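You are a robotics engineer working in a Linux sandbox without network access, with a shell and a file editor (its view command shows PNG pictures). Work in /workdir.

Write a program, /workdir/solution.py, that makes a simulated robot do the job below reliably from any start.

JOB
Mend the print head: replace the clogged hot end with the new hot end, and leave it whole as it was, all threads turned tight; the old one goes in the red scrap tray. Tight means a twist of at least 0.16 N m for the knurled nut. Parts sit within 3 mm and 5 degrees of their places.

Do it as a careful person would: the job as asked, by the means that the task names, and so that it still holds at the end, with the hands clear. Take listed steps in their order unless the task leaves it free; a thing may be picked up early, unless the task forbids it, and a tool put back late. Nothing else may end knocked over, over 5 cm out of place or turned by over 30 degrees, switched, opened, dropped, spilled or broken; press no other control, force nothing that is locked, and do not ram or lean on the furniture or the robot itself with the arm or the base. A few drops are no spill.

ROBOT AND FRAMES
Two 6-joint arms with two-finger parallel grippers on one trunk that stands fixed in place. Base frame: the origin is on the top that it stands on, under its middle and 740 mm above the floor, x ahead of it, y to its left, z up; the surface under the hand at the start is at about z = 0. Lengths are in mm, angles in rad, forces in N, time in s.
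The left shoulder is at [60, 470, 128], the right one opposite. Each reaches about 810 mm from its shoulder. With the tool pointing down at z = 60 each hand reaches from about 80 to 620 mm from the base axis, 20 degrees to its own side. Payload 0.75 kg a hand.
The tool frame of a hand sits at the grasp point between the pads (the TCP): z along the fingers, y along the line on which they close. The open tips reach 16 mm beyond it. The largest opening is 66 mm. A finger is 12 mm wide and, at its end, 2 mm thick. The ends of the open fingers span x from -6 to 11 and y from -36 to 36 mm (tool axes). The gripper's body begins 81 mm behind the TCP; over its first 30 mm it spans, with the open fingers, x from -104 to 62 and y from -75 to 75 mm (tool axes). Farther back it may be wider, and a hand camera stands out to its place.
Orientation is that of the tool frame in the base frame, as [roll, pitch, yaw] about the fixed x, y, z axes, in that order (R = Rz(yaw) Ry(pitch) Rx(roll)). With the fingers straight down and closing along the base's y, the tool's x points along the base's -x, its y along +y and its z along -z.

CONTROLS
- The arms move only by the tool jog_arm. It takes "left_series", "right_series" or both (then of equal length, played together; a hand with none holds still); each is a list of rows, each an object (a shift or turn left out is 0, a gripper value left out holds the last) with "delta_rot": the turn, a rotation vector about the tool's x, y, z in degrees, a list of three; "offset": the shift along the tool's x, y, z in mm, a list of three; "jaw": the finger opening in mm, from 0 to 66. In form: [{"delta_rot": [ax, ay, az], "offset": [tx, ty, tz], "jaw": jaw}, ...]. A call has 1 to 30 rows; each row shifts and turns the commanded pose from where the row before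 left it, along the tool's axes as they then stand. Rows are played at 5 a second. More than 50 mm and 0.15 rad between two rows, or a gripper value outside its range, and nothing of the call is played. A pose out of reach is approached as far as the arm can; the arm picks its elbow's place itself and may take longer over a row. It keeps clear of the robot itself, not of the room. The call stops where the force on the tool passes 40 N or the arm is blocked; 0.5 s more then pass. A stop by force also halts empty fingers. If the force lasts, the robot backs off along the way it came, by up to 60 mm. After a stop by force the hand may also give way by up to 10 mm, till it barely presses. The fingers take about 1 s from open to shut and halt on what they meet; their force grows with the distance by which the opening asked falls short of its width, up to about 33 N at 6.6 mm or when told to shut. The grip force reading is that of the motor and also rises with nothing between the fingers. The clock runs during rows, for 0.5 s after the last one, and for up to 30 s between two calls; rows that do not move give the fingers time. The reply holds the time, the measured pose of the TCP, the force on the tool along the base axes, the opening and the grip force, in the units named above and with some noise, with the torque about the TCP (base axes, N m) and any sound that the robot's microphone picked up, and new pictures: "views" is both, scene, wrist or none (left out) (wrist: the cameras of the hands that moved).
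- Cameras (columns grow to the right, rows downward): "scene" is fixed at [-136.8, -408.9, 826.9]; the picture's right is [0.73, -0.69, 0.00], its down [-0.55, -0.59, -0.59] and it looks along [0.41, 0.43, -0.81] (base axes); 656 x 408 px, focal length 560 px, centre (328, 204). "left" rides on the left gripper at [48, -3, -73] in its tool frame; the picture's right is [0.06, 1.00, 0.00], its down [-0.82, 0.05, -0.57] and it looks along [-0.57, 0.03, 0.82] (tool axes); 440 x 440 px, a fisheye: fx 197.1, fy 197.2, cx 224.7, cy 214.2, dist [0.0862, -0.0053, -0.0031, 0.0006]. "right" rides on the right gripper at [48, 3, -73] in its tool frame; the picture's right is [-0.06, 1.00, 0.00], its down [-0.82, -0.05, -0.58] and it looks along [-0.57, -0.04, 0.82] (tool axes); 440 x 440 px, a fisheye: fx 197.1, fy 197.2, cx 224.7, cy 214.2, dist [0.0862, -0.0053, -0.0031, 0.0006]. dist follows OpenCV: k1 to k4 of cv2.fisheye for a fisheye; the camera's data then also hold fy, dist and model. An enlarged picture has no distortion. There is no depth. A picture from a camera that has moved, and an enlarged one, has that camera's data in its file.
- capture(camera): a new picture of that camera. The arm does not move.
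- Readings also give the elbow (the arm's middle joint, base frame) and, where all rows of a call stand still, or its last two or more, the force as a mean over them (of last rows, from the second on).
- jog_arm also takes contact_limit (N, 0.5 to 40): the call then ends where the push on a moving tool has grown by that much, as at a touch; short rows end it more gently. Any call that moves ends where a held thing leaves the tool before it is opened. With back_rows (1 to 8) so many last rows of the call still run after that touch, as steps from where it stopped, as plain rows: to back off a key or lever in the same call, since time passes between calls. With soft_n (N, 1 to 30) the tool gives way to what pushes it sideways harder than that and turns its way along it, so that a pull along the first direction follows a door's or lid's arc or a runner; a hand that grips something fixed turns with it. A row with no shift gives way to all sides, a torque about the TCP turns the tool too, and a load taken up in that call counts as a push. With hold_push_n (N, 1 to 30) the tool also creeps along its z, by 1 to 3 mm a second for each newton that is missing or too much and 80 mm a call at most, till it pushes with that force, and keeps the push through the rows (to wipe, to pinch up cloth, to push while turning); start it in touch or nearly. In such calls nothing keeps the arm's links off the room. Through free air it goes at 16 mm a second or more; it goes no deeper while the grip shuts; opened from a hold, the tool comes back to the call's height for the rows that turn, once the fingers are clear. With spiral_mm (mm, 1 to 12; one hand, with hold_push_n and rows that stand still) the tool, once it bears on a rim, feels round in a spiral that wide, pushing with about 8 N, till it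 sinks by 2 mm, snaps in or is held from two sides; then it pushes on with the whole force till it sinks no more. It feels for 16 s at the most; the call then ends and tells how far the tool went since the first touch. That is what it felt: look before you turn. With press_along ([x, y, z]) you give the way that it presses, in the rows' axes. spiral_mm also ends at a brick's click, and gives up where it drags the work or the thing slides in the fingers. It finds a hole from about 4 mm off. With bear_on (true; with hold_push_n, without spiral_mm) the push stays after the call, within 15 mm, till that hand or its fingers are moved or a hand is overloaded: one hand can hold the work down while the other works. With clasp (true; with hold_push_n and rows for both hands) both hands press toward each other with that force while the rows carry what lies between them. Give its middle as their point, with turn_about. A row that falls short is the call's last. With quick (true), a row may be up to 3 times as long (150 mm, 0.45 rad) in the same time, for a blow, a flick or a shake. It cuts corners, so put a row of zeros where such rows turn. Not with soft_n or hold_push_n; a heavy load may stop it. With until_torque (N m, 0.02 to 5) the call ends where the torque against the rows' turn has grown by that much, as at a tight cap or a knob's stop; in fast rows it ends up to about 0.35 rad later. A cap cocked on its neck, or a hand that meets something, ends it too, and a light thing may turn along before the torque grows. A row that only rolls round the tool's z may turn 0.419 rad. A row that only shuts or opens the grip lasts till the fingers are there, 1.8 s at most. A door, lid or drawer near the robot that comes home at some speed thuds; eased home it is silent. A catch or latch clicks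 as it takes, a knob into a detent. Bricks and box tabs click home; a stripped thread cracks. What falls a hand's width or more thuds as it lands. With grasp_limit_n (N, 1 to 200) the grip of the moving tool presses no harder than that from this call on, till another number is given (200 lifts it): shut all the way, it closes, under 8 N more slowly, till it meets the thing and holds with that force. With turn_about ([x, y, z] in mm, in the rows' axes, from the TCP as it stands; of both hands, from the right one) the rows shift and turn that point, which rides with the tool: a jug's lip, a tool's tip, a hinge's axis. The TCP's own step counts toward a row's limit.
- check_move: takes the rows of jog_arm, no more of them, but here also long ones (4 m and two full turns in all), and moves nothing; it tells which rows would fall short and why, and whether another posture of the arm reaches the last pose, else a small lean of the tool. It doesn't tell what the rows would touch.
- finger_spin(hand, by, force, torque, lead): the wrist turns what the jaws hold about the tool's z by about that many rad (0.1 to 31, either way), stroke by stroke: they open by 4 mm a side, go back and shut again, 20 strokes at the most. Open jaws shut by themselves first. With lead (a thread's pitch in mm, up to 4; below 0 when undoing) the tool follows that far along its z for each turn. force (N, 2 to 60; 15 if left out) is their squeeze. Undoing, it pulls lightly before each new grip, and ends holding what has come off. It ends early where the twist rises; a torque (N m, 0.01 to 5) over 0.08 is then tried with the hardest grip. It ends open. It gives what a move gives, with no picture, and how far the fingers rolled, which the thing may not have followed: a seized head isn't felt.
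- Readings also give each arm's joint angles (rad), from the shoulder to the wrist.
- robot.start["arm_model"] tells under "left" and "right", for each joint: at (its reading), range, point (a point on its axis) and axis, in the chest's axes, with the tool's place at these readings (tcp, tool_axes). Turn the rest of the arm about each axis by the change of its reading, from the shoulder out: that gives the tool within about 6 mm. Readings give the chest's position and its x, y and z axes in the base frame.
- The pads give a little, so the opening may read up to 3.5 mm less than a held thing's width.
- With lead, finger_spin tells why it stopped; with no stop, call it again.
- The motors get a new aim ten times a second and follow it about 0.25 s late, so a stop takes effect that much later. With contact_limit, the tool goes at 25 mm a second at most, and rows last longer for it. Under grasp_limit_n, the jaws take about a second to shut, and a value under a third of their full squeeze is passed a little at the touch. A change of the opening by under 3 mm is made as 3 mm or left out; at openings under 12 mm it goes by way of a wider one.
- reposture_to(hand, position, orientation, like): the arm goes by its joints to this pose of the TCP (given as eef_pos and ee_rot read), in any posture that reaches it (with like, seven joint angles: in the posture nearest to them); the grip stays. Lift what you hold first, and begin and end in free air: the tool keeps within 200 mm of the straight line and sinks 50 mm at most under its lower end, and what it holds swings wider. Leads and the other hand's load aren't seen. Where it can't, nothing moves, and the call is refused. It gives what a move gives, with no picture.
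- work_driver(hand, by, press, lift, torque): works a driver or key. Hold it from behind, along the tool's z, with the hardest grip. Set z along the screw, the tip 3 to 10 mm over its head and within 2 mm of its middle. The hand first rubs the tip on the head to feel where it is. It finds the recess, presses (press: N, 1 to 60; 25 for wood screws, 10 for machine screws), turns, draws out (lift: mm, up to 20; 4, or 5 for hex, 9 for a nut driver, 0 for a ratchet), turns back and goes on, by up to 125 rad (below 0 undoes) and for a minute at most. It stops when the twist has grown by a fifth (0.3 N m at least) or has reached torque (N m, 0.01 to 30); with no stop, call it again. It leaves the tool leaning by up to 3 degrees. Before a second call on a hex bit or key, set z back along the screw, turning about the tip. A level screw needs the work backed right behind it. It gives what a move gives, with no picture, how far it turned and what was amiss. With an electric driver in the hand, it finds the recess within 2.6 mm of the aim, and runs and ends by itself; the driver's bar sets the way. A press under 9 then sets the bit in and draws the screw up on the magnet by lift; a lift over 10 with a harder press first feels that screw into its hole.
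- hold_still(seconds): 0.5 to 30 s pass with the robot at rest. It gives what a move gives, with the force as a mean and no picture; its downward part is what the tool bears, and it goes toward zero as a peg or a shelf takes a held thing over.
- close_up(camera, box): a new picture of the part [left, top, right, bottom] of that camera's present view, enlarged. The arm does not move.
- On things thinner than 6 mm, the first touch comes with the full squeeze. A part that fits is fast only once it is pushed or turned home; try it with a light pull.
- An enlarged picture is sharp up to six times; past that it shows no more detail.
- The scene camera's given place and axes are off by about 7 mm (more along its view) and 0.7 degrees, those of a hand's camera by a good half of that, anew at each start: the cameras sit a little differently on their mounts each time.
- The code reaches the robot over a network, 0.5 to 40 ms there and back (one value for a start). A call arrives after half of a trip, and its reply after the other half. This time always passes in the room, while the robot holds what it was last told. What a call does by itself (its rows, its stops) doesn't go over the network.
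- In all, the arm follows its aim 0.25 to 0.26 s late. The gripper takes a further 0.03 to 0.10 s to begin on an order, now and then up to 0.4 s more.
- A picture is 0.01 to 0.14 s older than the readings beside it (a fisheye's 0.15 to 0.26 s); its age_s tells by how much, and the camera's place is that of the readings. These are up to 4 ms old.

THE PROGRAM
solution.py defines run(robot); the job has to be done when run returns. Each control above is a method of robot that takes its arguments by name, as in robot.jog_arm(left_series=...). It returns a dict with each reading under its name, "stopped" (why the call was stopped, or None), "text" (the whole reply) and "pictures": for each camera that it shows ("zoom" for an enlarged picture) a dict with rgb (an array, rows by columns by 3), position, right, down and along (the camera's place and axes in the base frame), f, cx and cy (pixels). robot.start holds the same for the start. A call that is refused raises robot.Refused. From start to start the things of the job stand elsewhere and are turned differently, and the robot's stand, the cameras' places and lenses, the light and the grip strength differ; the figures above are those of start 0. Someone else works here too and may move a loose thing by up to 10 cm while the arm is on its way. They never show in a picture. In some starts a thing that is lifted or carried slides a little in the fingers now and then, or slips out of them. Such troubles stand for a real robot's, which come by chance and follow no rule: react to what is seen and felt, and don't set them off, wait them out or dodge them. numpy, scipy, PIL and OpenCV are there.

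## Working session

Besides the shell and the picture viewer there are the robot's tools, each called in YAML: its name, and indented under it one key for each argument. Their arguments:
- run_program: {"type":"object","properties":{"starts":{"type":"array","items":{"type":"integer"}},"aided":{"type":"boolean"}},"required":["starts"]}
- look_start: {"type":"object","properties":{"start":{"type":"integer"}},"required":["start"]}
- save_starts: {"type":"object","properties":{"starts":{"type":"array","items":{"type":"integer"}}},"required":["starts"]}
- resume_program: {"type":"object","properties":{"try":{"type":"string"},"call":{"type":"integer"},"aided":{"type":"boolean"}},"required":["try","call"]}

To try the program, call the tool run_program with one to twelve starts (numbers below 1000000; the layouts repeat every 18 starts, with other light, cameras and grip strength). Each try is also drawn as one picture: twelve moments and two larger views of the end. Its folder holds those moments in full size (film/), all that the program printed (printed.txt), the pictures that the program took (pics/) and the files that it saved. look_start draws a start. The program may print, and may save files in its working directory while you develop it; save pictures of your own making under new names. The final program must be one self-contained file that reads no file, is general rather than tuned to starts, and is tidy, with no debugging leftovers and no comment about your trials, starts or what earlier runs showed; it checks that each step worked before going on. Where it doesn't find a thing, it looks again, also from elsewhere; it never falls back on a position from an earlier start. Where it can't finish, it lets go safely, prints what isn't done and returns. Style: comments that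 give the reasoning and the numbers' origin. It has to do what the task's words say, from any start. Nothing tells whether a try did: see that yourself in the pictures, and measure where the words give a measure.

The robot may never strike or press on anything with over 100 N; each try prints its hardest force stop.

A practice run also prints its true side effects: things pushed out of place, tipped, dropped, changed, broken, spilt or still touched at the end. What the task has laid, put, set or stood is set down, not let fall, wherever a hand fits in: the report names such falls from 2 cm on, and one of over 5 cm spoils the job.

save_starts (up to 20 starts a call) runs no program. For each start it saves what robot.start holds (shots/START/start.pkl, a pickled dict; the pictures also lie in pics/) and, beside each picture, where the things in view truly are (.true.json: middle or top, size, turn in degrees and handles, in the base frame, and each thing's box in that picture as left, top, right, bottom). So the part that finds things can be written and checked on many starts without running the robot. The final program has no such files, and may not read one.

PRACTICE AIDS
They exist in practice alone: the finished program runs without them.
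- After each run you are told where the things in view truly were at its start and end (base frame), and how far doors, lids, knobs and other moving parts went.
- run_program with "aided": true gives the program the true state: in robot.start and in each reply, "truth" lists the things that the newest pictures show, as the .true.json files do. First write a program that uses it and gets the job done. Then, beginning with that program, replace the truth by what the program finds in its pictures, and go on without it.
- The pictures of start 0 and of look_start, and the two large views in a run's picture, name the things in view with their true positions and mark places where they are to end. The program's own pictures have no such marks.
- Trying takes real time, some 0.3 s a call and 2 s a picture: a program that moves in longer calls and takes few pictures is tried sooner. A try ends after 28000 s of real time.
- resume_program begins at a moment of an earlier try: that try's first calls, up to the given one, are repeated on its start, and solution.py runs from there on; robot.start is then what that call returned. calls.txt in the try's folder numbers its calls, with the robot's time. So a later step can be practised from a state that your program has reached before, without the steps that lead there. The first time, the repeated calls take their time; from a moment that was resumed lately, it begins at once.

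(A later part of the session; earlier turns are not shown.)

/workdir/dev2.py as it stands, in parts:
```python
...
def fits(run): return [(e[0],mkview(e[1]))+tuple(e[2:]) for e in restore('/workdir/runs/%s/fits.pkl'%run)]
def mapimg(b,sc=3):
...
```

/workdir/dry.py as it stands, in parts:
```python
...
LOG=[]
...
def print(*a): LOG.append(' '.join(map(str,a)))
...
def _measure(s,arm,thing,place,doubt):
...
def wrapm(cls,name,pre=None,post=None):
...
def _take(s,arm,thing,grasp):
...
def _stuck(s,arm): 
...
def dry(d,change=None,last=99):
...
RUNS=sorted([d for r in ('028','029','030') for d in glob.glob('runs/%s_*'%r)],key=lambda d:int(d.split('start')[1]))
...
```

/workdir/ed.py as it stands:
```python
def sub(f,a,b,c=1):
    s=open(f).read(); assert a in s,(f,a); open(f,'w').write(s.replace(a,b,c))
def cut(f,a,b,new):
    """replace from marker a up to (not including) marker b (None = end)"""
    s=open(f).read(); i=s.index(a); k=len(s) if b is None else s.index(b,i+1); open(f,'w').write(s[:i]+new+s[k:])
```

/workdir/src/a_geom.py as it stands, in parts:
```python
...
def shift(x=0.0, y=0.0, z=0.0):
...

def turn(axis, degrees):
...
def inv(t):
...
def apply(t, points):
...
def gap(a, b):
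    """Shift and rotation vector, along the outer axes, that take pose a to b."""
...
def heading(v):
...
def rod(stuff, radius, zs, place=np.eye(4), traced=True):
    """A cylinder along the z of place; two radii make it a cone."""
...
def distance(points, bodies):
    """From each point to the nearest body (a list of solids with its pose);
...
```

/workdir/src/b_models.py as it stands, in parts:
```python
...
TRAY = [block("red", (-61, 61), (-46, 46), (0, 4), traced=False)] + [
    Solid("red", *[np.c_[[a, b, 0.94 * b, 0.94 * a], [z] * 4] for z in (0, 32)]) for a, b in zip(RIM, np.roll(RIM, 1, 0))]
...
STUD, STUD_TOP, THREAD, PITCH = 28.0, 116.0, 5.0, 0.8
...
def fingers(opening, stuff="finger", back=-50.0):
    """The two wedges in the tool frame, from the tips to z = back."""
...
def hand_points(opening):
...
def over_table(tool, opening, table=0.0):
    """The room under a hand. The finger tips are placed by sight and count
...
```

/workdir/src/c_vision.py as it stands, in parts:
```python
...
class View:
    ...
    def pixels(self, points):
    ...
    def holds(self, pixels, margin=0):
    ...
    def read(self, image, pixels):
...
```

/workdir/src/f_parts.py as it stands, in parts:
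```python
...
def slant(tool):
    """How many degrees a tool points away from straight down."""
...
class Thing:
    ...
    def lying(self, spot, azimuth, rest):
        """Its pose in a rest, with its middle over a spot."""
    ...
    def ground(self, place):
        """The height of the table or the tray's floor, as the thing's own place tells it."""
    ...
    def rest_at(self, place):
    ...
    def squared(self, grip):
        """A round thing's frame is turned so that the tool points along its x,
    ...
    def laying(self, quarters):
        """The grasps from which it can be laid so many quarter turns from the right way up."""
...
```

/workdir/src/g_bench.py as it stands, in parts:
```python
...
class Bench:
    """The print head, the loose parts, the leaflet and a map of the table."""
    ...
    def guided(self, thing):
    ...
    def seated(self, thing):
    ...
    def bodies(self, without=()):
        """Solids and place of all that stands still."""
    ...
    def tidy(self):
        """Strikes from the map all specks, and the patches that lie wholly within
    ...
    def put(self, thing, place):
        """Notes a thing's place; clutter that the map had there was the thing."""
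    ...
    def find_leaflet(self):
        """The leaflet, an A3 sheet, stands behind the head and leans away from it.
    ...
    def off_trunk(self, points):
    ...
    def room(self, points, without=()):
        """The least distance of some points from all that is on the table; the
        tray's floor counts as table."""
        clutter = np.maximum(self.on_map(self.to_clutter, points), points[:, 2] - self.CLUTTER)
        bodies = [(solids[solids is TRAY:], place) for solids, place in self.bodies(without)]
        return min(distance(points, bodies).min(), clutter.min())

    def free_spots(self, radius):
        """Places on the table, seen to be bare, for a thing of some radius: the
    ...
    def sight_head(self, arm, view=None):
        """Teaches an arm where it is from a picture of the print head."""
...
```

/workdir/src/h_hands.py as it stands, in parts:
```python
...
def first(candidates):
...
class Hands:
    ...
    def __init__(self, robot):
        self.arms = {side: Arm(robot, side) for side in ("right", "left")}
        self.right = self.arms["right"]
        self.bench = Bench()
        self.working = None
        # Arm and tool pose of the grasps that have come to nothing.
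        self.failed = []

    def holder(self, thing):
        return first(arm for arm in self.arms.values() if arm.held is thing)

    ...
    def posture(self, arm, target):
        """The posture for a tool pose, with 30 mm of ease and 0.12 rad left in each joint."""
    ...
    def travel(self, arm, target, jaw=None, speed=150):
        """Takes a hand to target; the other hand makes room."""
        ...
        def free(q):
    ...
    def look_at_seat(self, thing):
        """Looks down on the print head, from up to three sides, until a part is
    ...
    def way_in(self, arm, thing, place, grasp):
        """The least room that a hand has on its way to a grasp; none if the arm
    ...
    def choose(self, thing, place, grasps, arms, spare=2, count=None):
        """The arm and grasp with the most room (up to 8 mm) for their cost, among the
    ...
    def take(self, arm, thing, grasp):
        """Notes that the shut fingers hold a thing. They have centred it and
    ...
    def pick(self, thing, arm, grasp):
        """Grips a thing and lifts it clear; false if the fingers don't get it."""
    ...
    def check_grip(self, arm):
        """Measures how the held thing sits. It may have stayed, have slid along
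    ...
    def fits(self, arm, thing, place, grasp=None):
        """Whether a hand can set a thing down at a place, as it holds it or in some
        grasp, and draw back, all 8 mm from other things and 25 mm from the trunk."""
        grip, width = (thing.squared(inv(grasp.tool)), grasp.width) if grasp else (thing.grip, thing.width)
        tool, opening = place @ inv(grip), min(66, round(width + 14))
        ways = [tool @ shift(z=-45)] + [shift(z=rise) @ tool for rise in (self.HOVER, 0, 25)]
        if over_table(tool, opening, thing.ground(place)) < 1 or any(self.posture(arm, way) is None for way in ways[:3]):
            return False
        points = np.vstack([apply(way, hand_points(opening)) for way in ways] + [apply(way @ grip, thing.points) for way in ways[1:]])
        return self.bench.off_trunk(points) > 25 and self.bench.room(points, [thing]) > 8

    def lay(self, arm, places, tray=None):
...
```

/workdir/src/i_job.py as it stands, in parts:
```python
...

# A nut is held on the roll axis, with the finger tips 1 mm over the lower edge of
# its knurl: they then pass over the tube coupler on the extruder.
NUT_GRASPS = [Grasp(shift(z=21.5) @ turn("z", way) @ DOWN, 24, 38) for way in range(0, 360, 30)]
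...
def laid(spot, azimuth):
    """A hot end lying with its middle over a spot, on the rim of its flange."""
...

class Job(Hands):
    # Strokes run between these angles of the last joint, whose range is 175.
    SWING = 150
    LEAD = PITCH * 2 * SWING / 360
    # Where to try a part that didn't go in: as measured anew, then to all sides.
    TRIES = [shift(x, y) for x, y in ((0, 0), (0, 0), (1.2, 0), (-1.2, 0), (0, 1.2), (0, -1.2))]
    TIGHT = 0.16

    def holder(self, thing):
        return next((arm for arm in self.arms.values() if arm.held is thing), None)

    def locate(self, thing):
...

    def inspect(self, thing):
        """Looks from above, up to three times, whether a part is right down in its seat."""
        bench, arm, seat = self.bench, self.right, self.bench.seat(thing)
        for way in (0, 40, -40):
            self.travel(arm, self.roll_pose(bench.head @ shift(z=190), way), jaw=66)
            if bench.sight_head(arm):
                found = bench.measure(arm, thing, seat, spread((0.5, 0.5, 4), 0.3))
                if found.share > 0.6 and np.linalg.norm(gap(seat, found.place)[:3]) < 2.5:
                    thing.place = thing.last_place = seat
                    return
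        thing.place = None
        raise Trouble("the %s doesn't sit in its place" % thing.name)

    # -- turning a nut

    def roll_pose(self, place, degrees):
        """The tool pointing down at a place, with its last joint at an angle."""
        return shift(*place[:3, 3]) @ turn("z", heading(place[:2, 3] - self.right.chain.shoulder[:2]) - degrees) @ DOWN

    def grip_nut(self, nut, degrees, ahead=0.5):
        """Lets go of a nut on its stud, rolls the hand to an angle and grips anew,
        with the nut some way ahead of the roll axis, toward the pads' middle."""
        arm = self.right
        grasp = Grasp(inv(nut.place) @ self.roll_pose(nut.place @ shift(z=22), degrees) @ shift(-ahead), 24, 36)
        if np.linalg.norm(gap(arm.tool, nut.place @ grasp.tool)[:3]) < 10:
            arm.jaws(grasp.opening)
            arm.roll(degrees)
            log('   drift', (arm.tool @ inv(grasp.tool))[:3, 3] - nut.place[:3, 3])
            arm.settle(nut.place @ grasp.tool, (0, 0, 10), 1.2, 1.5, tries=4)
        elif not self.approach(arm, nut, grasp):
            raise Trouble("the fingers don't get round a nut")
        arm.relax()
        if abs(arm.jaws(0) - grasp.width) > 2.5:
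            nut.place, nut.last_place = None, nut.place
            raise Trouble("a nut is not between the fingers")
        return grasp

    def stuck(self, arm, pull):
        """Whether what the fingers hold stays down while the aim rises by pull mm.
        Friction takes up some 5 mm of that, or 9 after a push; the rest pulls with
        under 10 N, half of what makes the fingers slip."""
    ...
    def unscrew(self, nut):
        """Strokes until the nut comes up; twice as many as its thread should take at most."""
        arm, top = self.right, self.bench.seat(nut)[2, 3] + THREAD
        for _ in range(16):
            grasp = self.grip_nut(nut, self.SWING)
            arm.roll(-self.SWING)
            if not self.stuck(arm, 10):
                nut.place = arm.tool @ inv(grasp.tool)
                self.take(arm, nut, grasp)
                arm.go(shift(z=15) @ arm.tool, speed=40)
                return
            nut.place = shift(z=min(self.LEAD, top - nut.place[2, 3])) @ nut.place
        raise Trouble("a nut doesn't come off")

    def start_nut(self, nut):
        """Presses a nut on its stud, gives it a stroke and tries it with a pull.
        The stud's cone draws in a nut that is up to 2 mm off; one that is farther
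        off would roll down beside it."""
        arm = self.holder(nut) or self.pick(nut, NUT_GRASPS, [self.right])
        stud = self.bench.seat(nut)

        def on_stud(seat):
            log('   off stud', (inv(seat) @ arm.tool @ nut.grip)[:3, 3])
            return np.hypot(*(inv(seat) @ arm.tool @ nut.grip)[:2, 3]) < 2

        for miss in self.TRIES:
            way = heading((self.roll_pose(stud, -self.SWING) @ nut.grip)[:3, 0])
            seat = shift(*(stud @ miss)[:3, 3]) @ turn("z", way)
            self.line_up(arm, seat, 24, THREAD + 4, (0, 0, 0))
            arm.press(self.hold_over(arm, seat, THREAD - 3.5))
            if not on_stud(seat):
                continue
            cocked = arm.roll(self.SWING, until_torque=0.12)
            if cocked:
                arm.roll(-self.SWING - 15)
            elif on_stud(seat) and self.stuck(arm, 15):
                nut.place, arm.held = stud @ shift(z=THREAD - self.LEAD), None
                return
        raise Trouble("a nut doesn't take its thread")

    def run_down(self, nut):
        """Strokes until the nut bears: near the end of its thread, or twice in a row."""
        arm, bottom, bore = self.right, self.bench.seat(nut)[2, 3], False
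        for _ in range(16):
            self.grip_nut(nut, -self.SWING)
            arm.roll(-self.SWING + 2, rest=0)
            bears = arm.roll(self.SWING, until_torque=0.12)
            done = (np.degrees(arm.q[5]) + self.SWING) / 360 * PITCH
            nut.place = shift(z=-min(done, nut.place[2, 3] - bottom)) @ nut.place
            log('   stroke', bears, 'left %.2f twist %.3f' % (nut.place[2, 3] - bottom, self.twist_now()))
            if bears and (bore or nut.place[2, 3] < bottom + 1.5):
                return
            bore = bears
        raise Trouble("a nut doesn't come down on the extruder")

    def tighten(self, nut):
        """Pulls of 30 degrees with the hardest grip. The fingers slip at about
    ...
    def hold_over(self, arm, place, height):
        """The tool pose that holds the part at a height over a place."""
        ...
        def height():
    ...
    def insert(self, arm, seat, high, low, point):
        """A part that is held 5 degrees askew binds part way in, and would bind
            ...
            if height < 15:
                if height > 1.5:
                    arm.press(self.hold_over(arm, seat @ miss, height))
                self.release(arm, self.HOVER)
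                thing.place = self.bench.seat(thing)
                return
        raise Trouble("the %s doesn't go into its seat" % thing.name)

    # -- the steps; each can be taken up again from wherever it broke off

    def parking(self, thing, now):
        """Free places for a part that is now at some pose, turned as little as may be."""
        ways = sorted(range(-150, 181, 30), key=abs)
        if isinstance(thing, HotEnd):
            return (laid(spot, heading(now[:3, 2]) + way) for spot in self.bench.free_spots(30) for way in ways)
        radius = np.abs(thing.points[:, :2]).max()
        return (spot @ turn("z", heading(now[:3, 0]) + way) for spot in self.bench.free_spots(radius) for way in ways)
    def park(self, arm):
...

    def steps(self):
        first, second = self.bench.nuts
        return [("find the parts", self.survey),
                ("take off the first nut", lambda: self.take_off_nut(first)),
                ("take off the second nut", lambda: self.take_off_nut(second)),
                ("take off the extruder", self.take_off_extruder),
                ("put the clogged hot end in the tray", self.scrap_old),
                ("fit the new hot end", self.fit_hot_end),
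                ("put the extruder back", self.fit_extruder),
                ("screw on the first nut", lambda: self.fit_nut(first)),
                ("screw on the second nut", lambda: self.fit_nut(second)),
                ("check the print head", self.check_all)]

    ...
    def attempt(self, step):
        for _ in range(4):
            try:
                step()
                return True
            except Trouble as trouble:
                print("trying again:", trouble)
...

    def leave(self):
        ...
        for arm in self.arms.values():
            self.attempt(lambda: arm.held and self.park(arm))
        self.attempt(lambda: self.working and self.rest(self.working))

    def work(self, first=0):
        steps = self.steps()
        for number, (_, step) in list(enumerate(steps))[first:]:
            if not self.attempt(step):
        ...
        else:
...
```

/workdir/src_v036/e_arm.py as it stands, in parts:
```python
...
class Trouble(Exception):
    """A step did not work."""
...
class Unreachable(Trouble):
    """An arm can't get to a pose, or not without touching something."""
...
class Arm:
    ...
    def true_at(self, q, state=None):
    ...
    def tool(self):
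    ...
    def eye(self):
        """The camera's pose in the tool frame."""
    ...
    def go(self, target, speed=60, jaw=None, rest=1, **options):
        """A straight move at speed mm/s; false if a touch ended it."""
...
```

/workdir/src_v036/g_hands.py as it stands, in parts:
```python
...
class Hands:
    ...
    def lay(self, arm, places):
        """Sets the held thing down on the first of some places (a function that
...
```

```bash
cd /workdir && python3 - <<'EOF'
from ed import *
sub('src/g_bench.py','''        bodies = [(solids[solids is TRAY:], place) for solids, place in self.bodies(without)]
''','''        bodies = [(solids[1:] if solids is self.tray.solids else solids, place) for solids, place in self.bodies(without)]
''')
f='src/i_job.py'
cut(f,'# A nut is held on the roll axis','class Job(Hands):','\n')
cut(f,'    def holder(self, thing):','    def grip_nut(','''    # -- turning a nut

''')
sub(f,'''                self.take(arm, nut, grasp)
                arm.go(shift(z=15) @ arm.tool, speed=40)
                return
''','''                nut.started = False
                self.take(arm, nut, grasp)
                arm.go(shift(z=15) @ arm.tool, speed=40)
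                return arm
''')
sub(f,'''        arm = self.holder(nut) or self.pick(nut, NUT_GRASPS, [self.right])
        stud = self.bench.seat(nut)
''','''        arm, stud = self.get(nut), self.bench.seat(nut)
''')
sub(f,'''                nut.place, arm.held = stud @ shift(z=THREAD - self.LEAD), None
''','''                nut.place = nut.last_place = stud @ shift(z=THREAD - self.LEAD)
                nut.started, arm.held = True, None
''')
sub(f,'''        raise Trouble("a nut doesn't come down on the extruder")
''','''        nut.started = False
        raise Trouble("a nut doesn't come down on the extruder")
''')
sub(f,'''            nut.place, nut.last_place = None, nut.place
''','''            nut.place = None
''')
cut(f,'    # -- the steps; each can be taken up','    def steps(self):','''    def inspect(self, thing):
        self.look_at_seat(thing)
        if not self.bench.seated(thing):
            raise Trouble("the %s doesn't sit in its place" % thing.name)

    # -- getting a part into a hand, wherever and however it lies

    def in_tray_places(self, arm, grasp=None):
        """Where a hand can lay the clogged hot end in the tray: lengthwise in the middle if it can."""
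        old, tray = self.bench.old, self.bench.tray
        places = (old.lying(tray.place @ shift(x, y, 4), way + end, old.RESTS[0][1])
                  for x, y in ((0, 0), (0, 15), (0, -15), (12, 0), (-12, 0)) for way in (0, 30, -30) for end in (0, 180))
        return (place for place in places if self.fits(arm, old, place, grasp))

    def wanted(self, thing, quarters):
        """The grasps and arms that serve a loose part next: to bring it a quarter
        turn nearer to the right way up, or else to where it belongs."""
        arms = list(self.arms.values())
        if quarters:
            return thing.laying(quarters - 1), arms
        if thing is self.bench.old:
            upright = min(thing.laying(0), key=lambda g: g.cost)
            return thing.laying(0), [arm for arm in arms if first(self.in_tray_places(arm, upright)) is not None]
        if thing is self.bench.new:
            return thing.TO_SEAT, arms
        seat = self.bench.seat(thing)
        return [g for g in thing.TO_SEAT if thing.ROUND or self.posture(self.right, seat @ g.tool) is not None], [self.right]

    def parking(self, thing, rest, now):
        """Free places for a part in a rest, turned as little as may be from its pose now."""
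        ways = sorted(range(0, 360, 30), key=lambda way: np.linalg.norm(gap(now, turn("z", way) @ rest)[3:]))
        return (thing.lying(spot, way, rest) for spot in self.bench.free_spots(0.8 * thing.radius) for way in ways)

    def put_down(self, arm):
        """Lays the held part on the table, as near the right way up as the grip
        allows and, if there is such a place, where the grasp that serves it next has room."""
        thing = arm.held

        def places():
            now = arm.tool @ thing.grip
            for quarters, rest in (pair for pair in thing.RESTS if slant(pair[1] @ inv(thing.grip)) < 62):
                grasps, arms = self.wanted(thing, quarters)
                yield from (place for place in itertools.islice(self.parking(thing, rest, now), 0, 4000, 5)
                            if self.fits(arm, thing, place) and self.choose(thing, place, grasps, arms, 6, 12))
                yield from (place for place in self.parking(thing, rest, now) if self.fits(arm, thing, place))

        self.lay(arm, places)

    def get(self, thing):
        """Returns an arm that holds a part as its next step needs it. Where that grasp
        can't be had, the part is taken as it can be, and laid down better."""
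        bench, arms = self.bench, list(self.arms.values())
        for _ in range(10):
            if self.holder(thing):
                self.put_down(self.holder(thing))
            self.locate(thing)
            if bench.guided(thing) and thing in bench.nuts:
                return self.unscrew(thing)
            if bench.guided(thing):
                quarters, plans = 0, [(thing.FROM_SEAT, [self.right])]
            else:
                quarters = thing.rest_at(thing.place)[0]
                plans = [self.wanted(thing, quarters), (thing.laying(quarters), arms), (thing.grasps, arms)]
            for number, plan in enumerate(plans):
                choice = self.choose(thing, thing.place, *plan)
                if choice:
                    break
            else:
                thing.place = None
                raise Unreachable("there is no room to grip the %s" % thing.name)
            if self.pick(thing, *choice) and number == quarters == 0:
                return choice[0]
        raise Trouble("the %s can't be gripped" % thing.name)

    # -- the steps; each can be taken up again from wherever it broke off

    def put_aside(self, thing):
        self.put_down(self.holder(thing) or self.get(thing))

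    def take_off_nut(self, nut):
        """The best place for the extruder, which needs far more room, is kept free."""
        bench, extruder = self.bench, self.bench.extruder
        bench.kept = []
        place = first(p for p in self.parking(extruder, np.eye(4), bench.head)
                      if self.fits(self.right, extruder, p, extruder.FROM_SEAT[0]))
        bench.kept = [] if place is None else [([rod("grey", 56, (0, 40))], place)]
        self.put_aside(nut)
        bench.kept = []

    def in_tray(self):
        bench = self.bench
        if bench.old.place is None:
            return False
        inside = apply(inv(bench.tray.place) @ bench.old.place, bench.old.points)
        return bool(np.all(np.abs(inside[:, :2]) < (66, 51)) and inside[:, 2].min() < 12)

    def scrap_old(self):
        bench, old = self.bench, self.bench.old
        self.locate(bench.tray)
        self.locate(old)
        if not self.in_tray():
            arm = self.holder(old)
            if arm is None or first(self.in_tray_places(arm)) is None:
                arm = self.get(old)
            self.lay(arm, lambda: self.in_tray_places(arm), bench.tray)
        if not self.in_tray():
            raise Trouble("the clogged hot end is not in the tray")

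    def fit_hot_end(self):
        bench, new = self.bench, self.bench.new
        self.locate(new)
        if not bench.seated(new):
            arm = self.get(new)
            self.check_grip(arm)
            # The hand comes from its own side, with that stud between its fingers.
            seat = bench.seat(new) @ turn("z", 90 if arm is self.right else -90)
            self.travel(arm, self.hold_over(arm, seat @ shift(-80), 42), speed=120)
            bench.sight_head(arm)
            self.check_grip(arm)
            # The nozzle meets the deck at a height of 59, the fins at 30.
            self.insert(arm, seat, 75, 33, (0, 0, -30))
        self.inspect(new)

    def fit_extruder(self):
        extruder = self.bench.extruder
        self.locate(extruder)
        if not self.bench.seated(extruder):
            # It meets the studs at a height of 40, the hot end's neck at 17.
            self.insert(self.get(extruder), self.bench.seat(extruder), 56, 43, (0, 0, 0))
        self.inspect(extruder)

    def fit_nut(self, nut):
        self.locate(nut)
        if not (nut.started and self.bench.guided(nut)):
            self.start_nut(nut)
        self.run_down(nut)
        self.tighten(nut)

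    def check_all(self):
        for thing in [self.bench.extruder] + self.bench.nuts:
            self.inspect(thing)

''')
sub(f,'''        first, second = self.bench.nuts
''','''        nuts = self.bench.nuts
''')
s=open(f).read()
s=s.replace("nut(first))","nut(nuts[0]))").replace("nut(second))","nut(nuts[1]))").replace('("take off the extruder", self.take_off_extruder)','("take off the extruder", lambda: self.put_aside(self.bench.extruder))')
s=s.replace('''        for _ in range(4):
            try:
                step()''','''        self.failed = []
        for _ in range(6):
            try:
                step()''').replace("arm.held and self.park(arm)","arm.held and self.put_down(arm)")
s=s.replace("def work(self, first=0):","def work(self, begin_at=0):").replace("list(enumerate(steps))[first:]","list(enumerate(steps))[begin_at:]")
open(f,'w').write(s)
EOF
cat dry.py dryall.sh dev2.py dev.py
```

```text
# offline dry run: perfect arm, perfect vision; tests the planning and checks every row for collisions with the true world
exec(open('/workdir/dev2.py').read())
import copy,traceback,builtins
LOG=[]
def log(*a): pass
def checkpoint(*a): pass
def print(*a): LOG.append(' '.join(map(str,a)))
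Arm.FRICTION=np.zeros(6); Arm.SAG=np.zeros(6)
class Fake:
    class Refused(Exception): pass
    def __init__(s,job): s.job=job; s.rows=0; s.calls=0; s.want=0; s.worst={}; s.step=''; s.quiet=False
    def jog_arm(s,**k):
        side='left' if 'left_series' in k else 'right'; arm=s.job.arms[side]; P=arm.reading; q=arm.q; o=arm.opening; b=s.job.bench
        for r in k[side+'_series']:
            assert np.linalg.norm(r['offset'])<=50 and (np.linalg.norm(r['delta_rot'])<=8.59 or (np.abs(r['delta_rot'][:2]).max()<1e-3 and abs(r['delta_rot'][2])<24)),r
            P=P@twist(np.r_[r['offset'],np.radians(r['delta_rot'])]); q2=arm.chain.nearest(P,q); assert q2 is not None,'out of reach'
            assert np.abs(q2-q).max()<.6,('jump',q,q2)
            same=np.abs(q2-q).max()<1e-4; q=q2
            if 'jaw' in r: o=r['jaw'] if r['jaw']>0 else s.want
            s.rows+=1
            if same or s.quiet: continue
            T=arm.true_at(q); pts=apply(T,hand_points(round(o)))
            bodies=[('trunk',TRUNK,np.eye(4)),('head',FRAME,b.head),('stand',STAND,b.head),('leaf',*s.leaf)]+[(t.name,t.solids,s.job.true[t]) for t in b.things if t is not arm.held and t is not s.target and s.job.true.get(t) is not None and not (t is b.tray and s.target is b.old)]
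            F=arm.chain.frames(q); links=np.vstack([np.linspace(F[1][:3,3],F[2][:3,3],8),np.linspace(F[2][:3,3],F[4][:3,3],12)])
            for n,so,p in bodies:
                d=b.distance(pts,[(so,p)]).min()
                if n in('leaf','trunk'): d=min(d,b.distance(links,[(so,p)]).min()-35)
                if d<s.worst.get((s.step,n),2): s.worst[(s.step,n)]=round(d,1)
        s.calls+=1
        return {'stopped':None,side+'_ee_rot':Rotation.from_matrix(P[:3,:3]).as_euler('xyz'),side+'_eef_pos':P[:3,3],side+'_joint angles':np.insert(q*arm.chain.sign,2,0),side+'_gripper_width':o,side+'_force':[0,0,0],side+'_wrist_torque':[0,0,0]}
Arm.picture=lambda s:None
Arm.calibrate=lambda s:setattr(s,'calibrated',True)
Bench.sight_head=lambda *a,**k:True
Bench.chart=lambda *a:None
def _measure(s,arm,thing,place,doubt):
    p=J.true[thing]; near=np.linalg.norm(p[:3,3]-place[:3,3])<15
    return Fit(p,1.0*near,100,1)
Bench.measure=_measure
def _spot(s,arm,view,thing): s.put(thing,J.true[thing]); return True
Bench.spot=_spot
Hands.check_grip=lambda s,a:True
def wrapm(cls,name,pre=None,post=None):
    o=getattr(cls,name)
    def f(s,*a,**k):
        x=pre(s,*a,**k) if pre else None; r=o(s,*a,**k)
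        if post: post(s,x,r)
        return r
    setattr(cls,name,f)
def _pre(s,arm,thing,grasp): R.want=grasp.width; R.target=thing; 
wrapm(Hands,'approach',_pre)
def _take(s,arm,thing,grasp):
    if isinstance(thing,HotEnd) and thing is s.bench.new: LOG.append('%s:%s%.0f'%(arm.side[0],'neck' if grasp in NECK_GRASPS else 'fin',grasp.cost))
wrapm(Hands,'take',_take)
def _rel(s,arm,*a):
    t=arm.held; p=arm.tool@t.grip
    up=(s.bench.seat(t)[2,3]-p[2,3]) if p[2,3]>60 else 4*(t is s.bench.old)-apply(p,t.points)[:,2].min()+5*isinstance(t,Nut)
    R.quiet=True; arm.go(shift(z=up)@arm.tool); s.true[t]=arm.tool@t.grip; R.target=t; R.quiet=False
wrapm(Hands,'release',_rel)
_tr=Hands.travel
def _travel(s,arm,target,*a,**k):
    try: return _tr(s,arm,target,*a,**k)
    except Unreachable:
        if VERB: builtins.print('   travel fails',arm.side,'q',arm.q,'here',arm.tool[:3,3],'to',target[:3,3],s.posture(arm,target),'held',arm.held and arm.held.name)
        global BAD
        BAD=copy.deepcopy((s.bench,{k:v for k,v in arm.__dict__.items() if k!='robot'},target)) if BAD is None else BAD
        raise
Hands.travel=_travel; VERB=os.environ.get('V'); BAD=None
def _stuck(s,arm): 
    if arm.held: s.true[arm.held]=s.bench.seat(arm.held)
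    return arm.held is not None
Job.stuck=_stuck
def _rd(s,nut): s.grip_nut(nut,-s.SWING); s.right.roll(s.SWING); nut.place=s.bench.seat(nut)
Job.run_down=_rd
def _ti(s,nut): s.right.jaws(35); s.right.go(shift(z=30)@s.right.tool)
Job.tighten=_ti
def dry(d,change=None,last=99):
    global J,R
    J,n=restore(d+'/ck_s1.pkl'); T=restore(d+'/truth.pkl'); b=J.bench; b.kept=[]; b.find_leaflet(); b.put(b.new,b.new.place); R=Fake(J); R.target=None; LOG.clear()
    C=b.head@inv(shift(*(np.array(T['extruder']['centre'][:2])-[7,0]))); L=T.get('print head leaflet')
    R.leaf=b.leaflet[0] if not L else ([Solid("label",*[[(x,y,z) for x,z in LEAFLET] for y in (-210,210)])],C@shift(*L['centre'][:2])@turn('z',L['yaw']+90)@shift(-96.5))
    for a in J.arms.values(): a.robot=R; a.sag=np.zeros(6); a.aim=a.reading
    J.true={t:t.place for t in b.things}
    p=b.new.place; tilt=angle_between(p[:3,2],Z)
    if tilt>78: b.new.place=J.true[b.new]=laid(shift(*apply(p,(0,0,-21))[:2]),heading(p[:3,2]))
    else: b.new.place=J.true[b.new]=C@shift(*T['new hot end']['centre'])@turn('z',T['new hot end']['yaw']-90)@turn('y',68)@shift(z=21)
    if change: change(J)
    ok=True
    try:
        for k,(name,step) in list(enumerate(J.steps()))[1:last]:
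            R.step=k
            if not J.attempt(step): LOG.append('FAILED '+name); ok=False; break
        J.leave()
    except Exception: LOG.append(traceback.format_exc()[-700:]); ok=False
    return ok
RUNS=sorted([d for r in ('028','029','030') for d in glob.glob('runs/%s_*'%r)],key=lambda d:int(d.split('start')[1]))
def report(tag,ok,t):
    L=[l for i,l in enumerate(LOG) if l not in LOG[:i] or ':' in l[:2]]
    builtins.print(tag,'OK' if ok else 'FAIL','%.0fs'%(time.time()-t),'rows',R.rows,L,{k:float(v) for k,v in R.worst.items()},flush=True)
if __name__=='__main__':
    for st in map(int,sys.argv[1:]):
        t=time.time(); report(st,dry(RUNS[st]),t)
export OMP_NUM_THREADS=1 OPENBLAS_NUM_THREADS=1; (timeout 570 python3 dry.py 0 1 2 3 4 5 6 7 8 > v/d1.txt 2>&1 &  timeout 570 python3 dry.py 9 10 11 12 13 14 15 16 17 > v/d2.txt 2>&1; wait); cat v/d1.txt v/d2.txt | uniq | cut -c1-${1:-330}
exec(open('/workdir/dev.py').read())
class _U(pickle.Unpickler):
    def persistent_load(s,n): return None if n=='robot' else globals()[n]
def restore(path): return _U(open(path,'rb')).load()
def mkview(d):
    v=View.__new__(View); v.__dict__.update(d); v.smooth=cv2.GaussianBlur(v.rgb.astype(np.float32),(0,0),0.8); v.tones=tone(v.smooth); return v
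def fits(run): return [(e[0],mkview(e[1]))+tuple(e[2:]) for e in restore('/workdir/runs/%s/fits.pkl'%run)]
def mapimg(b,sc=3):
    im=np.array([[128]*3,[255]*3,[0,0,255]],np.uint8)[b.map][::-1,::-1].copy()
    im=cv2.resize(im,None,fx=sc,fy=sc,interpolation=cv2.INTER_NEAREST)
    for s,p in b.bodies():
        for so in s:
            c=apply(p,so.corners)[:,:2]; ij=(c-b.CORNER)/b.CELL
            px=np.c_[(b.map.shape[1]-0.5-ij[:,1])*sc,(b.map.shape[0]-.5-ij[:,0])*sc]
            cv2.polylines(im,[cv2.convexHull(px.astype(np.int32))],True,(255,0,0),1)
    return im
import pickle,glob,sys,time,json
exec(open('/workdir/src/a_geom.py').read())
import os
if os.path.exists('/workdir/src/b_models.py'): exec(open('/workdir/src/b_models.py').read())
exec(open('/workdir/src/c_vision.py').read())
for _f in sorted(glob.glob("/workdir/src/[d-"+os.environ.get("UPTO","z")+"]_*.py")): exec(open(_f).read())
np.set_printoptions(precision=2,suppress=True,linewidth=200)
def deg6(v): return np.r_[v[:3],np.degrees(v[3:])]
def overlay(view,bodies,others=(),sc=1,reach=3):
    im=cv2.resize(view.rgb,None,fx=sc,fy=sc,interpolation=cv2.INTER_CUBIC)[...,::-1].copy()
    for k,(s,p) in enumerate(bodies):
        o=Outline(view,s,p,list(others)+[b for j,b in enumerate(bodies) if j!=k])
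        if len(o.points)==0: continue
        t,l=o.match(view,p,reach); px=view.pixels(apply(p,o.points))
        e=np.abs(np.sum((px-t)*o.normals,1))
        for u,ll,ee in zip(px,l,e):
            cv2.circle(im,tuple(np.round(((u+.5)*sc-.5)*16).astype(int)),12,(0,255,0) if ll>.25 and ee<1.5 else (255,0,255),-1,cv2.LINE_AA,4)
    return im
def tile(ims,nc,out='/workdir/v/a.png'):
    H=max(i.shape[0] for i in ims);W=max(i.shape[1] for i in ims)
    ims=[cv2.copyMakeBorder(i,0,H-i.shape[0],0,W-i.shape[1],0) for i in ims]
    while len(ims)%nc: ims.append(np.zeros_like(ims[0]))
    cv2.imwrite(out,np.vstack([np.hstack(ims[i:i+nc]) for i in range(0,len(ims),nc)]))
def readpose(r,side): return pose(Rotation.from_euler('xyz',r[side+'_ee_rot']).as_matrix(),r[side+'_eef_pos'])
def loadpic(p):
    p=p.replace('.png',''); j=json.load(open(p+'.json')); j['rgb']=cv2.imread(p+'.png')[...,::-1]; return View(j)
```

```bash
cd /workdir && python3 - <<'EOF'
from ed import *
sub('src/i_job.py','''                thing.place = None
                raise Unreachable("there is no room''','''                thing.place, self.failed = None, []
                raise Unreachable("there is no room''')
f='dry.py'
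cut(f,'def _measure(','Hands.check_grip','''def sees(arm,thing):
    p=J.true[thing]; c=apply(inv(arm.camera),apply(p,thing.middle)); return arm.lens.holds(arm.lens.pixels(c),25) and np.linalg.norm(c)<480
def _confirm(s,arm,thing,place,share=0):
    p=J.true[thing]
    if np.linalg.norm(p[:3,3]-place[:3,3])>15: return False
    s.put(thing,p); return True
Bench.confirm=_confirm
def _spot(s,arm,view,thing):
    if not sees(arm,thing): return False
    s.put(thing,J.true[thing]); return True
Bench.spot=_spot
def _guide(s,arm,thing):
    if s.height(thing,J.true[thing]) is None: return False
    thing.place=thing.last_place=s.seat(thing); return True
Bench.seen_in_guide=_guide
''')
cut(f,'def _take(','_tr=Hands.travel','''def _take(s,arm,thing,grasp):
    LOG.append('%s:%s%.0f'%(arm.side[0],thing.name[0]+('S' if grasp in thing.TO_SEAT+thing.FROM_SEAT else ''),slant(arm.tool)))
wrapm(Hands,'take',_take)
def _rel(s,arm,*a):
    t=arm.held; p=arm.tool@t.grip
    up=(s.bench.seat(t)[2,3]-p[2,3]) if p[2,3]>60 and np.linalg.norm(gap(p,s.bench.seat(t))[:2])<5 else 4*(np.linalg.norm(gap(p,s.bench.tray.place)[:2])<60)-apply(p,t.points)[:,2].min()
    R.quiet=True; arm.go(shift(z=up)@arm.tool); s.true[t]=arm.tool@t.grip; R.target=t; R.quiet=False
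    if R.after: R.after(t)
wrapm(Hands,'release',_rel)
''')
sub(f,'def _stuck(s,arm): ','def _stuck(s,arm,pull): ')
sub(f,"d=b.distance(pts,[(so,p)]).min()","d=distance(pts,[(so,p)]).min()")
sub(f,"b.distance(links","distance(links")
sub(f,"s.quiet=False\n","s.quiet=False; s.after=None; s.drop=None\n")
sub(f,"            s.rows+=1\n","            s.rows+=1\n            if s.drop and arm.held and o>0 and s.drop(arm,arm.true_at(q)): o=0; break\n")
sub(f," and not (t is b.tray and s.target is b.old)]","]")
sub(f,"(t.name,t.solids,s.job.true[t])","(t.name,t.solids[t is b.tray:],s.job.true[t])")
sub(f,"b=J.bench; b.kept=[]; b.find_leaflet(); b.put(b.new,b.new.place);","""o=J.bench; b=J.bench=Bench(); J.failed=[]; b.head,b.map=o.head,o.map
    for t,u in zip(b.things,o.things): t.place=t.last_place=u.place
    b.tidy(); b.find_leaflet(); b.put(b.new,b.new.place); b.to_kit=b.to_clutter;""")
sub(f,"laid(shift(*apply(p,(0,0,-21))[:2]),heading(p[:3,2]))","b.new.lying(shift(*apply(p,(0,0,-21))[:2]),heading(p[:3,2]),b.new.RESTS[0][1])")
sub(f,"L=[l for i,l in enumerate(LOG) if l not in LOG[:i] or ':' in l[:2]]","L=' '.join(l if ':' in l[:2] else '['+l+']' for i,l in enumerate(LOG) if l not in LOG[:i] or ':' in l[:2])")
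EOF
cat dry2.py; export OMP_NUM_THREADS=1 OPENBLAS_NUM_THREADS=1; timeout 500 python3 dry.py 0 1
```

```text
# random moves of hot end / tray by up to 10 cm
src=open('dry.py').read().replace("__name__=='__main__'","False"); exec(src)
def mover(seed):
    def change(J):
        r=np.random.default_rng(seed); b=J.bench
        for t in ([b.new,b.tray] if seed%3==0 else [b.new]):
            for _ in range(200):
                a=r.uniform(0,6.28); d=r.uniform(30,100); c=apply(t.place,t.points.mean(0))
                p=shift(c[0]+d*np.cos(a),c[1]+d*np.sin(a))
                p=laid(p,heading(t.place[:3,2])+r.uniform(-40,40)) if t is b.new else p@turn('z',heading(t.place[:3,0])+r.uniform(-20,20))
                P=apply(p,t.points)
                if b.room(P,[t])>8 and P[:,0].min()>0 and np.hypot(*(P[:,:2]-(60,-470)).T).min()>130:
                    b.map[b.distance(b.cells+10*Z,[(t.solids,t.place)])<20]=b.FREE
                    t.place=J.true[t]=p; LOG.append('%s->%s'%(t.name[:5],p[:2,3].round())); break
    return change
for seed in range(int(sys.argv[1]),int(sys.argv[2])):
    t=time.time(); ok=dry(RUNS[seed%18],mover(seed)); R.worst.pop((5,'head'),0); report(seed,ok,t)
    if not ok: cv2.imwrite('v/f%d.png'%seed,mapimg(J.bench,3)[60:,40:-40])Traceback (most recent call last):
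  File "/workdir/dry.py", line 114, in <module>
    t=time.time(); report(st,dry(RUNS[st]),t)
                             ~~~^^^^^^^^^^
  File "/workdir/dry.py", line 89, in dry
    J,n=restore(d+'/ck_s1.pkl'); T=restore(d+'/truth.pkl'); o=J.bench; b=J.bench=Bench(); J.failed=[]; b.head,b.map=o.head,o.map
        ~~~~~~~^^^^^^^^^^^^^^^^
  File "<string>", line 4, in restore
  File "<string>", line 3, in persistent_load
KeyError: 'Tray'
```

```bash
cd /workdir && python3 - <<'EOF'
from ed import *
sub('dry.py','LOG=[]\n','LOG=[]; Tray=Thing\n')
EOF
export OMP_NUM_THREADS=1 OPENBLAS_NUM_THREADS=1; timeout 500 python3 dry.py 0 1
```

```text
0 OK 31s rows 1133 r:k0 r:k0 r:eS0 r:cS74 [trying again: there is no free place for the clogged hot end] r:c10 l:nS10 r:eS0 r:kS0 r:kS0 {(4, 'head'): 1.3, (5, 'head'): 2.0}
1 OK 37s rows 1187 r:k0 r:k0 r:eS0 r:cS74 l:n14 l:nS10 r:eS0 r:kS0 r:kS0 {(5, 'head'): 2.0}
```

```bash
cd /workdir && cat > t30.py <<'EOF'
src=open('dry.py').read().replace("__name__=='__main__'","False"); exec(src)
for st in map(int,sys.argv[1:]):
    dry(RUNS[st],last=1); b=J.bench; old=b.old; arm=J.right; g=old.FROM_SEAT[0]
    builtins.print(st,b.tray.place[:3,3],heading(b.tray.place[:3,0]))
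    for x,y in ((0,0),(0,15),(12,0),(-12,0)):
      for way in (0,180):
        place=old.lying(b.tray.place@shift(x,y,4),way,old.RESTS[0][1]); grip=old.squared(inv(g.tool)); tool=place@inv(grip)
        ways=[tool@shift(z=-45)]+[shift(z=r)@tool for r in (70,0,25)]
        P=np.vstack([apply(w,hand_points(30)) for w in ways]+[apply(w@grip,old.points) for w in ways[1:]])
        builtins.print(x,y,way,round(over_table(tool,30,4),1),[J.posture(arm,w) is not None for w in ways],round(b.off_trunk(P)),round(b.room(P,[old]),1),round(b.room(P,[old,b.tray]),1))
EOF
python3 t30.py 0 1
```

```text
0 [ 200.24 -210.46   -0.24] 95.33736808145366
0 0 0 9.5 [True, True, True, True] 77 -5.9 -5.9
0 0 180 9.5 [True, False, True, True] 169 8.9 30.5
0 15 0 9.5 [True, True, True, True] 65 -5.9 -5.9
0 15 180 9.5 [False, False, True, True] 158 4.3 28.3
12 0 0 9.5 [True, True, True, True] 71 -5.9 -5.9
12 0 180 9.5 [True, False, True, True] 167 11.1 32.0
-12 0 0 9.5 [True, True, True, True] 82 -5.9 -5.9
-12 0 180 9.5 [False, False, True, True] 172 1.6 20.4
1 [ 252.2  -214.55   -1.62] 94.64638508440892
0 0 0 8.9 [True, True, True, True] 125 -7.6 -7.6
0 0 180 9.0 [True, True, True, True] 188 8.9 52.7
0 15 0 8.9 [True, True, True, True] 111 -7.6 -7.6
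0 15 180 9.0 [True, True, True, True] 188 4.3 52.7
12 0 0 8.9 [True, True, True, True] 120 -7.6 -7.6
12 0 180 9.0 [True, True, True, True] 178 11.1 54.4
-12 0 0 8.9 [True, True, True, True] 130 -7.2 -7.2
-12 0 180 9.0 [True, True, True, True] 200 1.6 52.7
```

```bash
cd /workdir && python3 - <<'EOF'
from ed import *
sub('src/h_hands.py','''        grasp, and draw back, all 8 mm from other things and 25 mm from the trunk."""
''','''        grasp, and draw back, all 8 mm from other things and 25 mm from the trunk.
        The tray is measured just before it is used, so 4 mm will do there."""
''')
sub('src/h_hands.py','''        return self.bench.off_trunk(points) > 25 and self.bench.room(points, [thing]) > 8
''','''        bench = self.bench
        return (bench.off_trunk(points) > 25 and bench.room(points, [thing, bench.tray]) > 8
                and bench.room(points, [thing]) > (4 if thing is bench.old else 8))
''')
cut('src/i_job.py','''        """Where a hand can lay the clogged''','''        return (place for place in places if self.fits(arm, old''','''        """Where a hand can lay the clogged hot end in the tray: lengthwise if it can,
        and a little toward its nozzle, which leaves room for fingers at its neck."""
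        old, tray = self.bench.old, self.bench.tray
        places = (old.lying(tray.place @ turn("z", way + end) @ shift(x, y, 4), 0, old.RESTS[0][1])
                  for x, y in ((-7, 0), (0, 0), (-7, 12), (-7, -12)) for way in (0, 15, -15, 30, -30, 45, -45) for end in (0, 180))
''')
EOF
bash dryall.sh
```

```text
0 OK 30s rows 1079 r:k0 r:k0 r:eS0 r:cS74 l:nS10 r:eS0 r:kS0 r:kS0 {(4, 'head'): 1.3, (5, 'head'): 2.0}
1 OK 36s rows 1187 r:k0 r:k0 r:eS0 r:cS74 l:n14 l:nS10 r:eS0 r:kS0 r:kS0 {(5, 'head'): 2.0}
2 OK 20s rows 1047 r:k0 r:k0 r:eS0 r:cS74 l:nS18 r:eS0 r:kS0 r:kS0 {(5, 'head'): 2.0}
3 OK 21s rows 1049 r:k0 r:k0 r:eS0 r:cS74 l:nS10 r:eS0 r:kS0 r:kS0 {(5, 'head'): 2.0}
4 OK 23s rows 1089 r:k0 r:k0 r:eS0 r:cS74 r:n2 r:nS10 r:eS0 r:kS0 r:kS0 {(5, 'head'): 2.0}
5 OK 22s rows 1088 r:k0 r:k0 r:eS0 r:cS74 l:nS10 r:eS0 r:kS0 r:kS0 {(5, 'head'): 2.0}
6 OK 29s rows 1095 r:k0 r:k0 r:eS0 r:cS74 r:n6 r:nS18 r:eS0 r:kS0 r:kS0 {(5, 'head'): 2.0}
7 OK 21s rows 1051 r:k0 r:k0 r:eS0 r:cS74 r:nS10 r:eS0 r:kS0 r:kS0 {(5, 'head'): 2.0}
8 OK 23s rows 1178 r:k0 r:k0 r:eS0 r:cS74 l:n14 l:nS10 r:eS0 r:kS0 r:kS0 {(5, 'head'): 2.0}
9 OK 26s rows 1121 r:k0 r:k0 r:eS0 r:cS74 r:n6 r:nS18 r:eS0 r:kS0 r:kS0 {(5, 'head'): 2.0}
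10 OK 33s rows 1089 r:k0 r:k0 r:eS0 r:cS74 r:n13 r:nS10 r:eS0 r:kS0 r:kS0 {(5, 'head'): 2.0}
11 OK 22s rows 1087 r:k0 r:k0 r:eS0 r:cS74 r:n6 r:nS10 r:eS0 r:kS0 r:kS0 {(5, 'head'): 2.0}
12 OK 21s rows 1047 r:k0 r:k0 r:eS0 r:cS74 l:nS18 r:eS0 r:kS0 r:kS0 {(5, 'head'): 2.0}
13 OK 24s rows 1116 r:k0 r:k0 r:eS0 r:cS74 l:n2 l:nS10 r:eS0 r:kS0 r:kS0 {(5, 'head'): 2.0}
14 OK 23s rows 1076 r:k0 r:k0 r:eS0 r:cS74 l:nS10 r:eS0 r:kS0 r:kS0 {(5, 'head'): 2.0}
15 FAIL 22s rows 552 r:k0 r:k0 r:eS0 r:cS74 r:n10 [trying again: there is no free place for the new hot end] [FAILED fit the new hot end] {}
16 OK 24s rows 1160 r:k0 r:k0 r:eS0 r:cS74 r:n14 l:nS10 r:eS0 r:kS0 r:kS0 {(5, 'head'): 2.0}
17 OK 20s rows 1065 r:k0 r:k0 r:eS0 r:cS74 r:nS18 r:eS0 r:kS0 r:kS0 {(5, 'head'): 2.0}
```

```bash
cd /workdir && cat > t30.py <<'EOF'
src=open('dry.py').read().replace("__name__=='__main__'","False"); exec(src)
st=int(sys.argv[1]); Job.leave=lambda s:None
dry(RUNS[st],last=5); b=J.bench; t=b.new
builtins.print(t.place, len(t.laying(0)),len(t.grasps))
for gs in (t.TO_SEAT,t.laying(0),t.grasps):
    c=J.choose(t,t.place,gs,list(J.arms.values()))
    if c: g=c[1]; builtins.print(c[0].side,g.tool[:3,3],g.tool[:3,2],g.width,g.opening,g.cost,J.way_in(c[0],t,t.place,g),over_table(t.lying(np.eye(4),0,t.RESTS[0][1])@inv(t.squared(inv(g.tool))),round(g.width+14)))
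    else: builtins.print(None)
cv2.imwrite('v/a.png',mapimg(b,3)[60:,40:-40])
EOF
python3 t30.py 15
```

```text
[[ -0.06   0.81  -0.59 260.49]
 [ -0.08  -0.59  -0.8   60.7 ]
 [ -0.99   0.     0.1   13.96]
 [  0.     0.     0.     1.  ]] 1038 1080
None
right [ -9.48  -0.   -14.4 ] [ 0.96  0.   -0.28] 21.5 38 0.26009999999999905 5.907048211444987 8.70343981526683
right [ -9.48  -0.   -14.4 ] [ 0.96  0.   -0.28] 21.5 38 0 5.907048211444987 8.70343981526683
```

View /workdir/v/a.png

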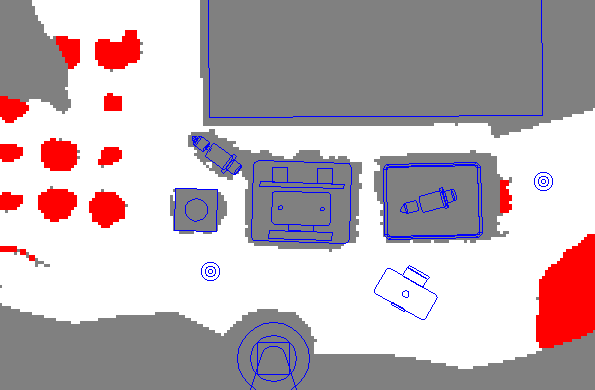

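```bash
cd /workdir && cat >> t30.py <<'EOF'
arm,g=J.choose(t,t.place,t.laying(0),list(J.arms.values())); J.pick(t,arm,g)
S=b.free_spots(.8*t.radius); builtins.print(len(S),t.radius,[s[:2,3] for s in S[:5]])
import collections; C=collections.Counter()
for place in J.parking(t,t.RESTS[0][1],arm.tool@t.grip):
    tool=place@inv(t.grip); ways=[tool@shift(z=-45)]+[shift(z=r)@tool for r in (70,0,25)]
    if any(J.posture(arm,w) is None for w in ways): C['post']+=1; continue
    P=np.vstack([apply(w,hand_points(36)) for w in ways]+[apply(w@t.grip,t.points) for w in ways[1:]])
    C[(over_table(tool,36,t.ground(place))>1,b.off_trunk(P)>25,b.room(P,[t])>8)]+=1
builtins.print(C)
EOF
python3 t30.py 15 | tail -2
```

```text
113 38.631344860988506 [array([ 92., -72.]), array([  80., -288.]), array([ 92., -60.]), array([ 80., -72.]), array([  80., -300.])]
Counter({'post': 1169, (np.True_, np.False_, np.False_): 173, (np.True_, np.False_, np.True_): 14})
```

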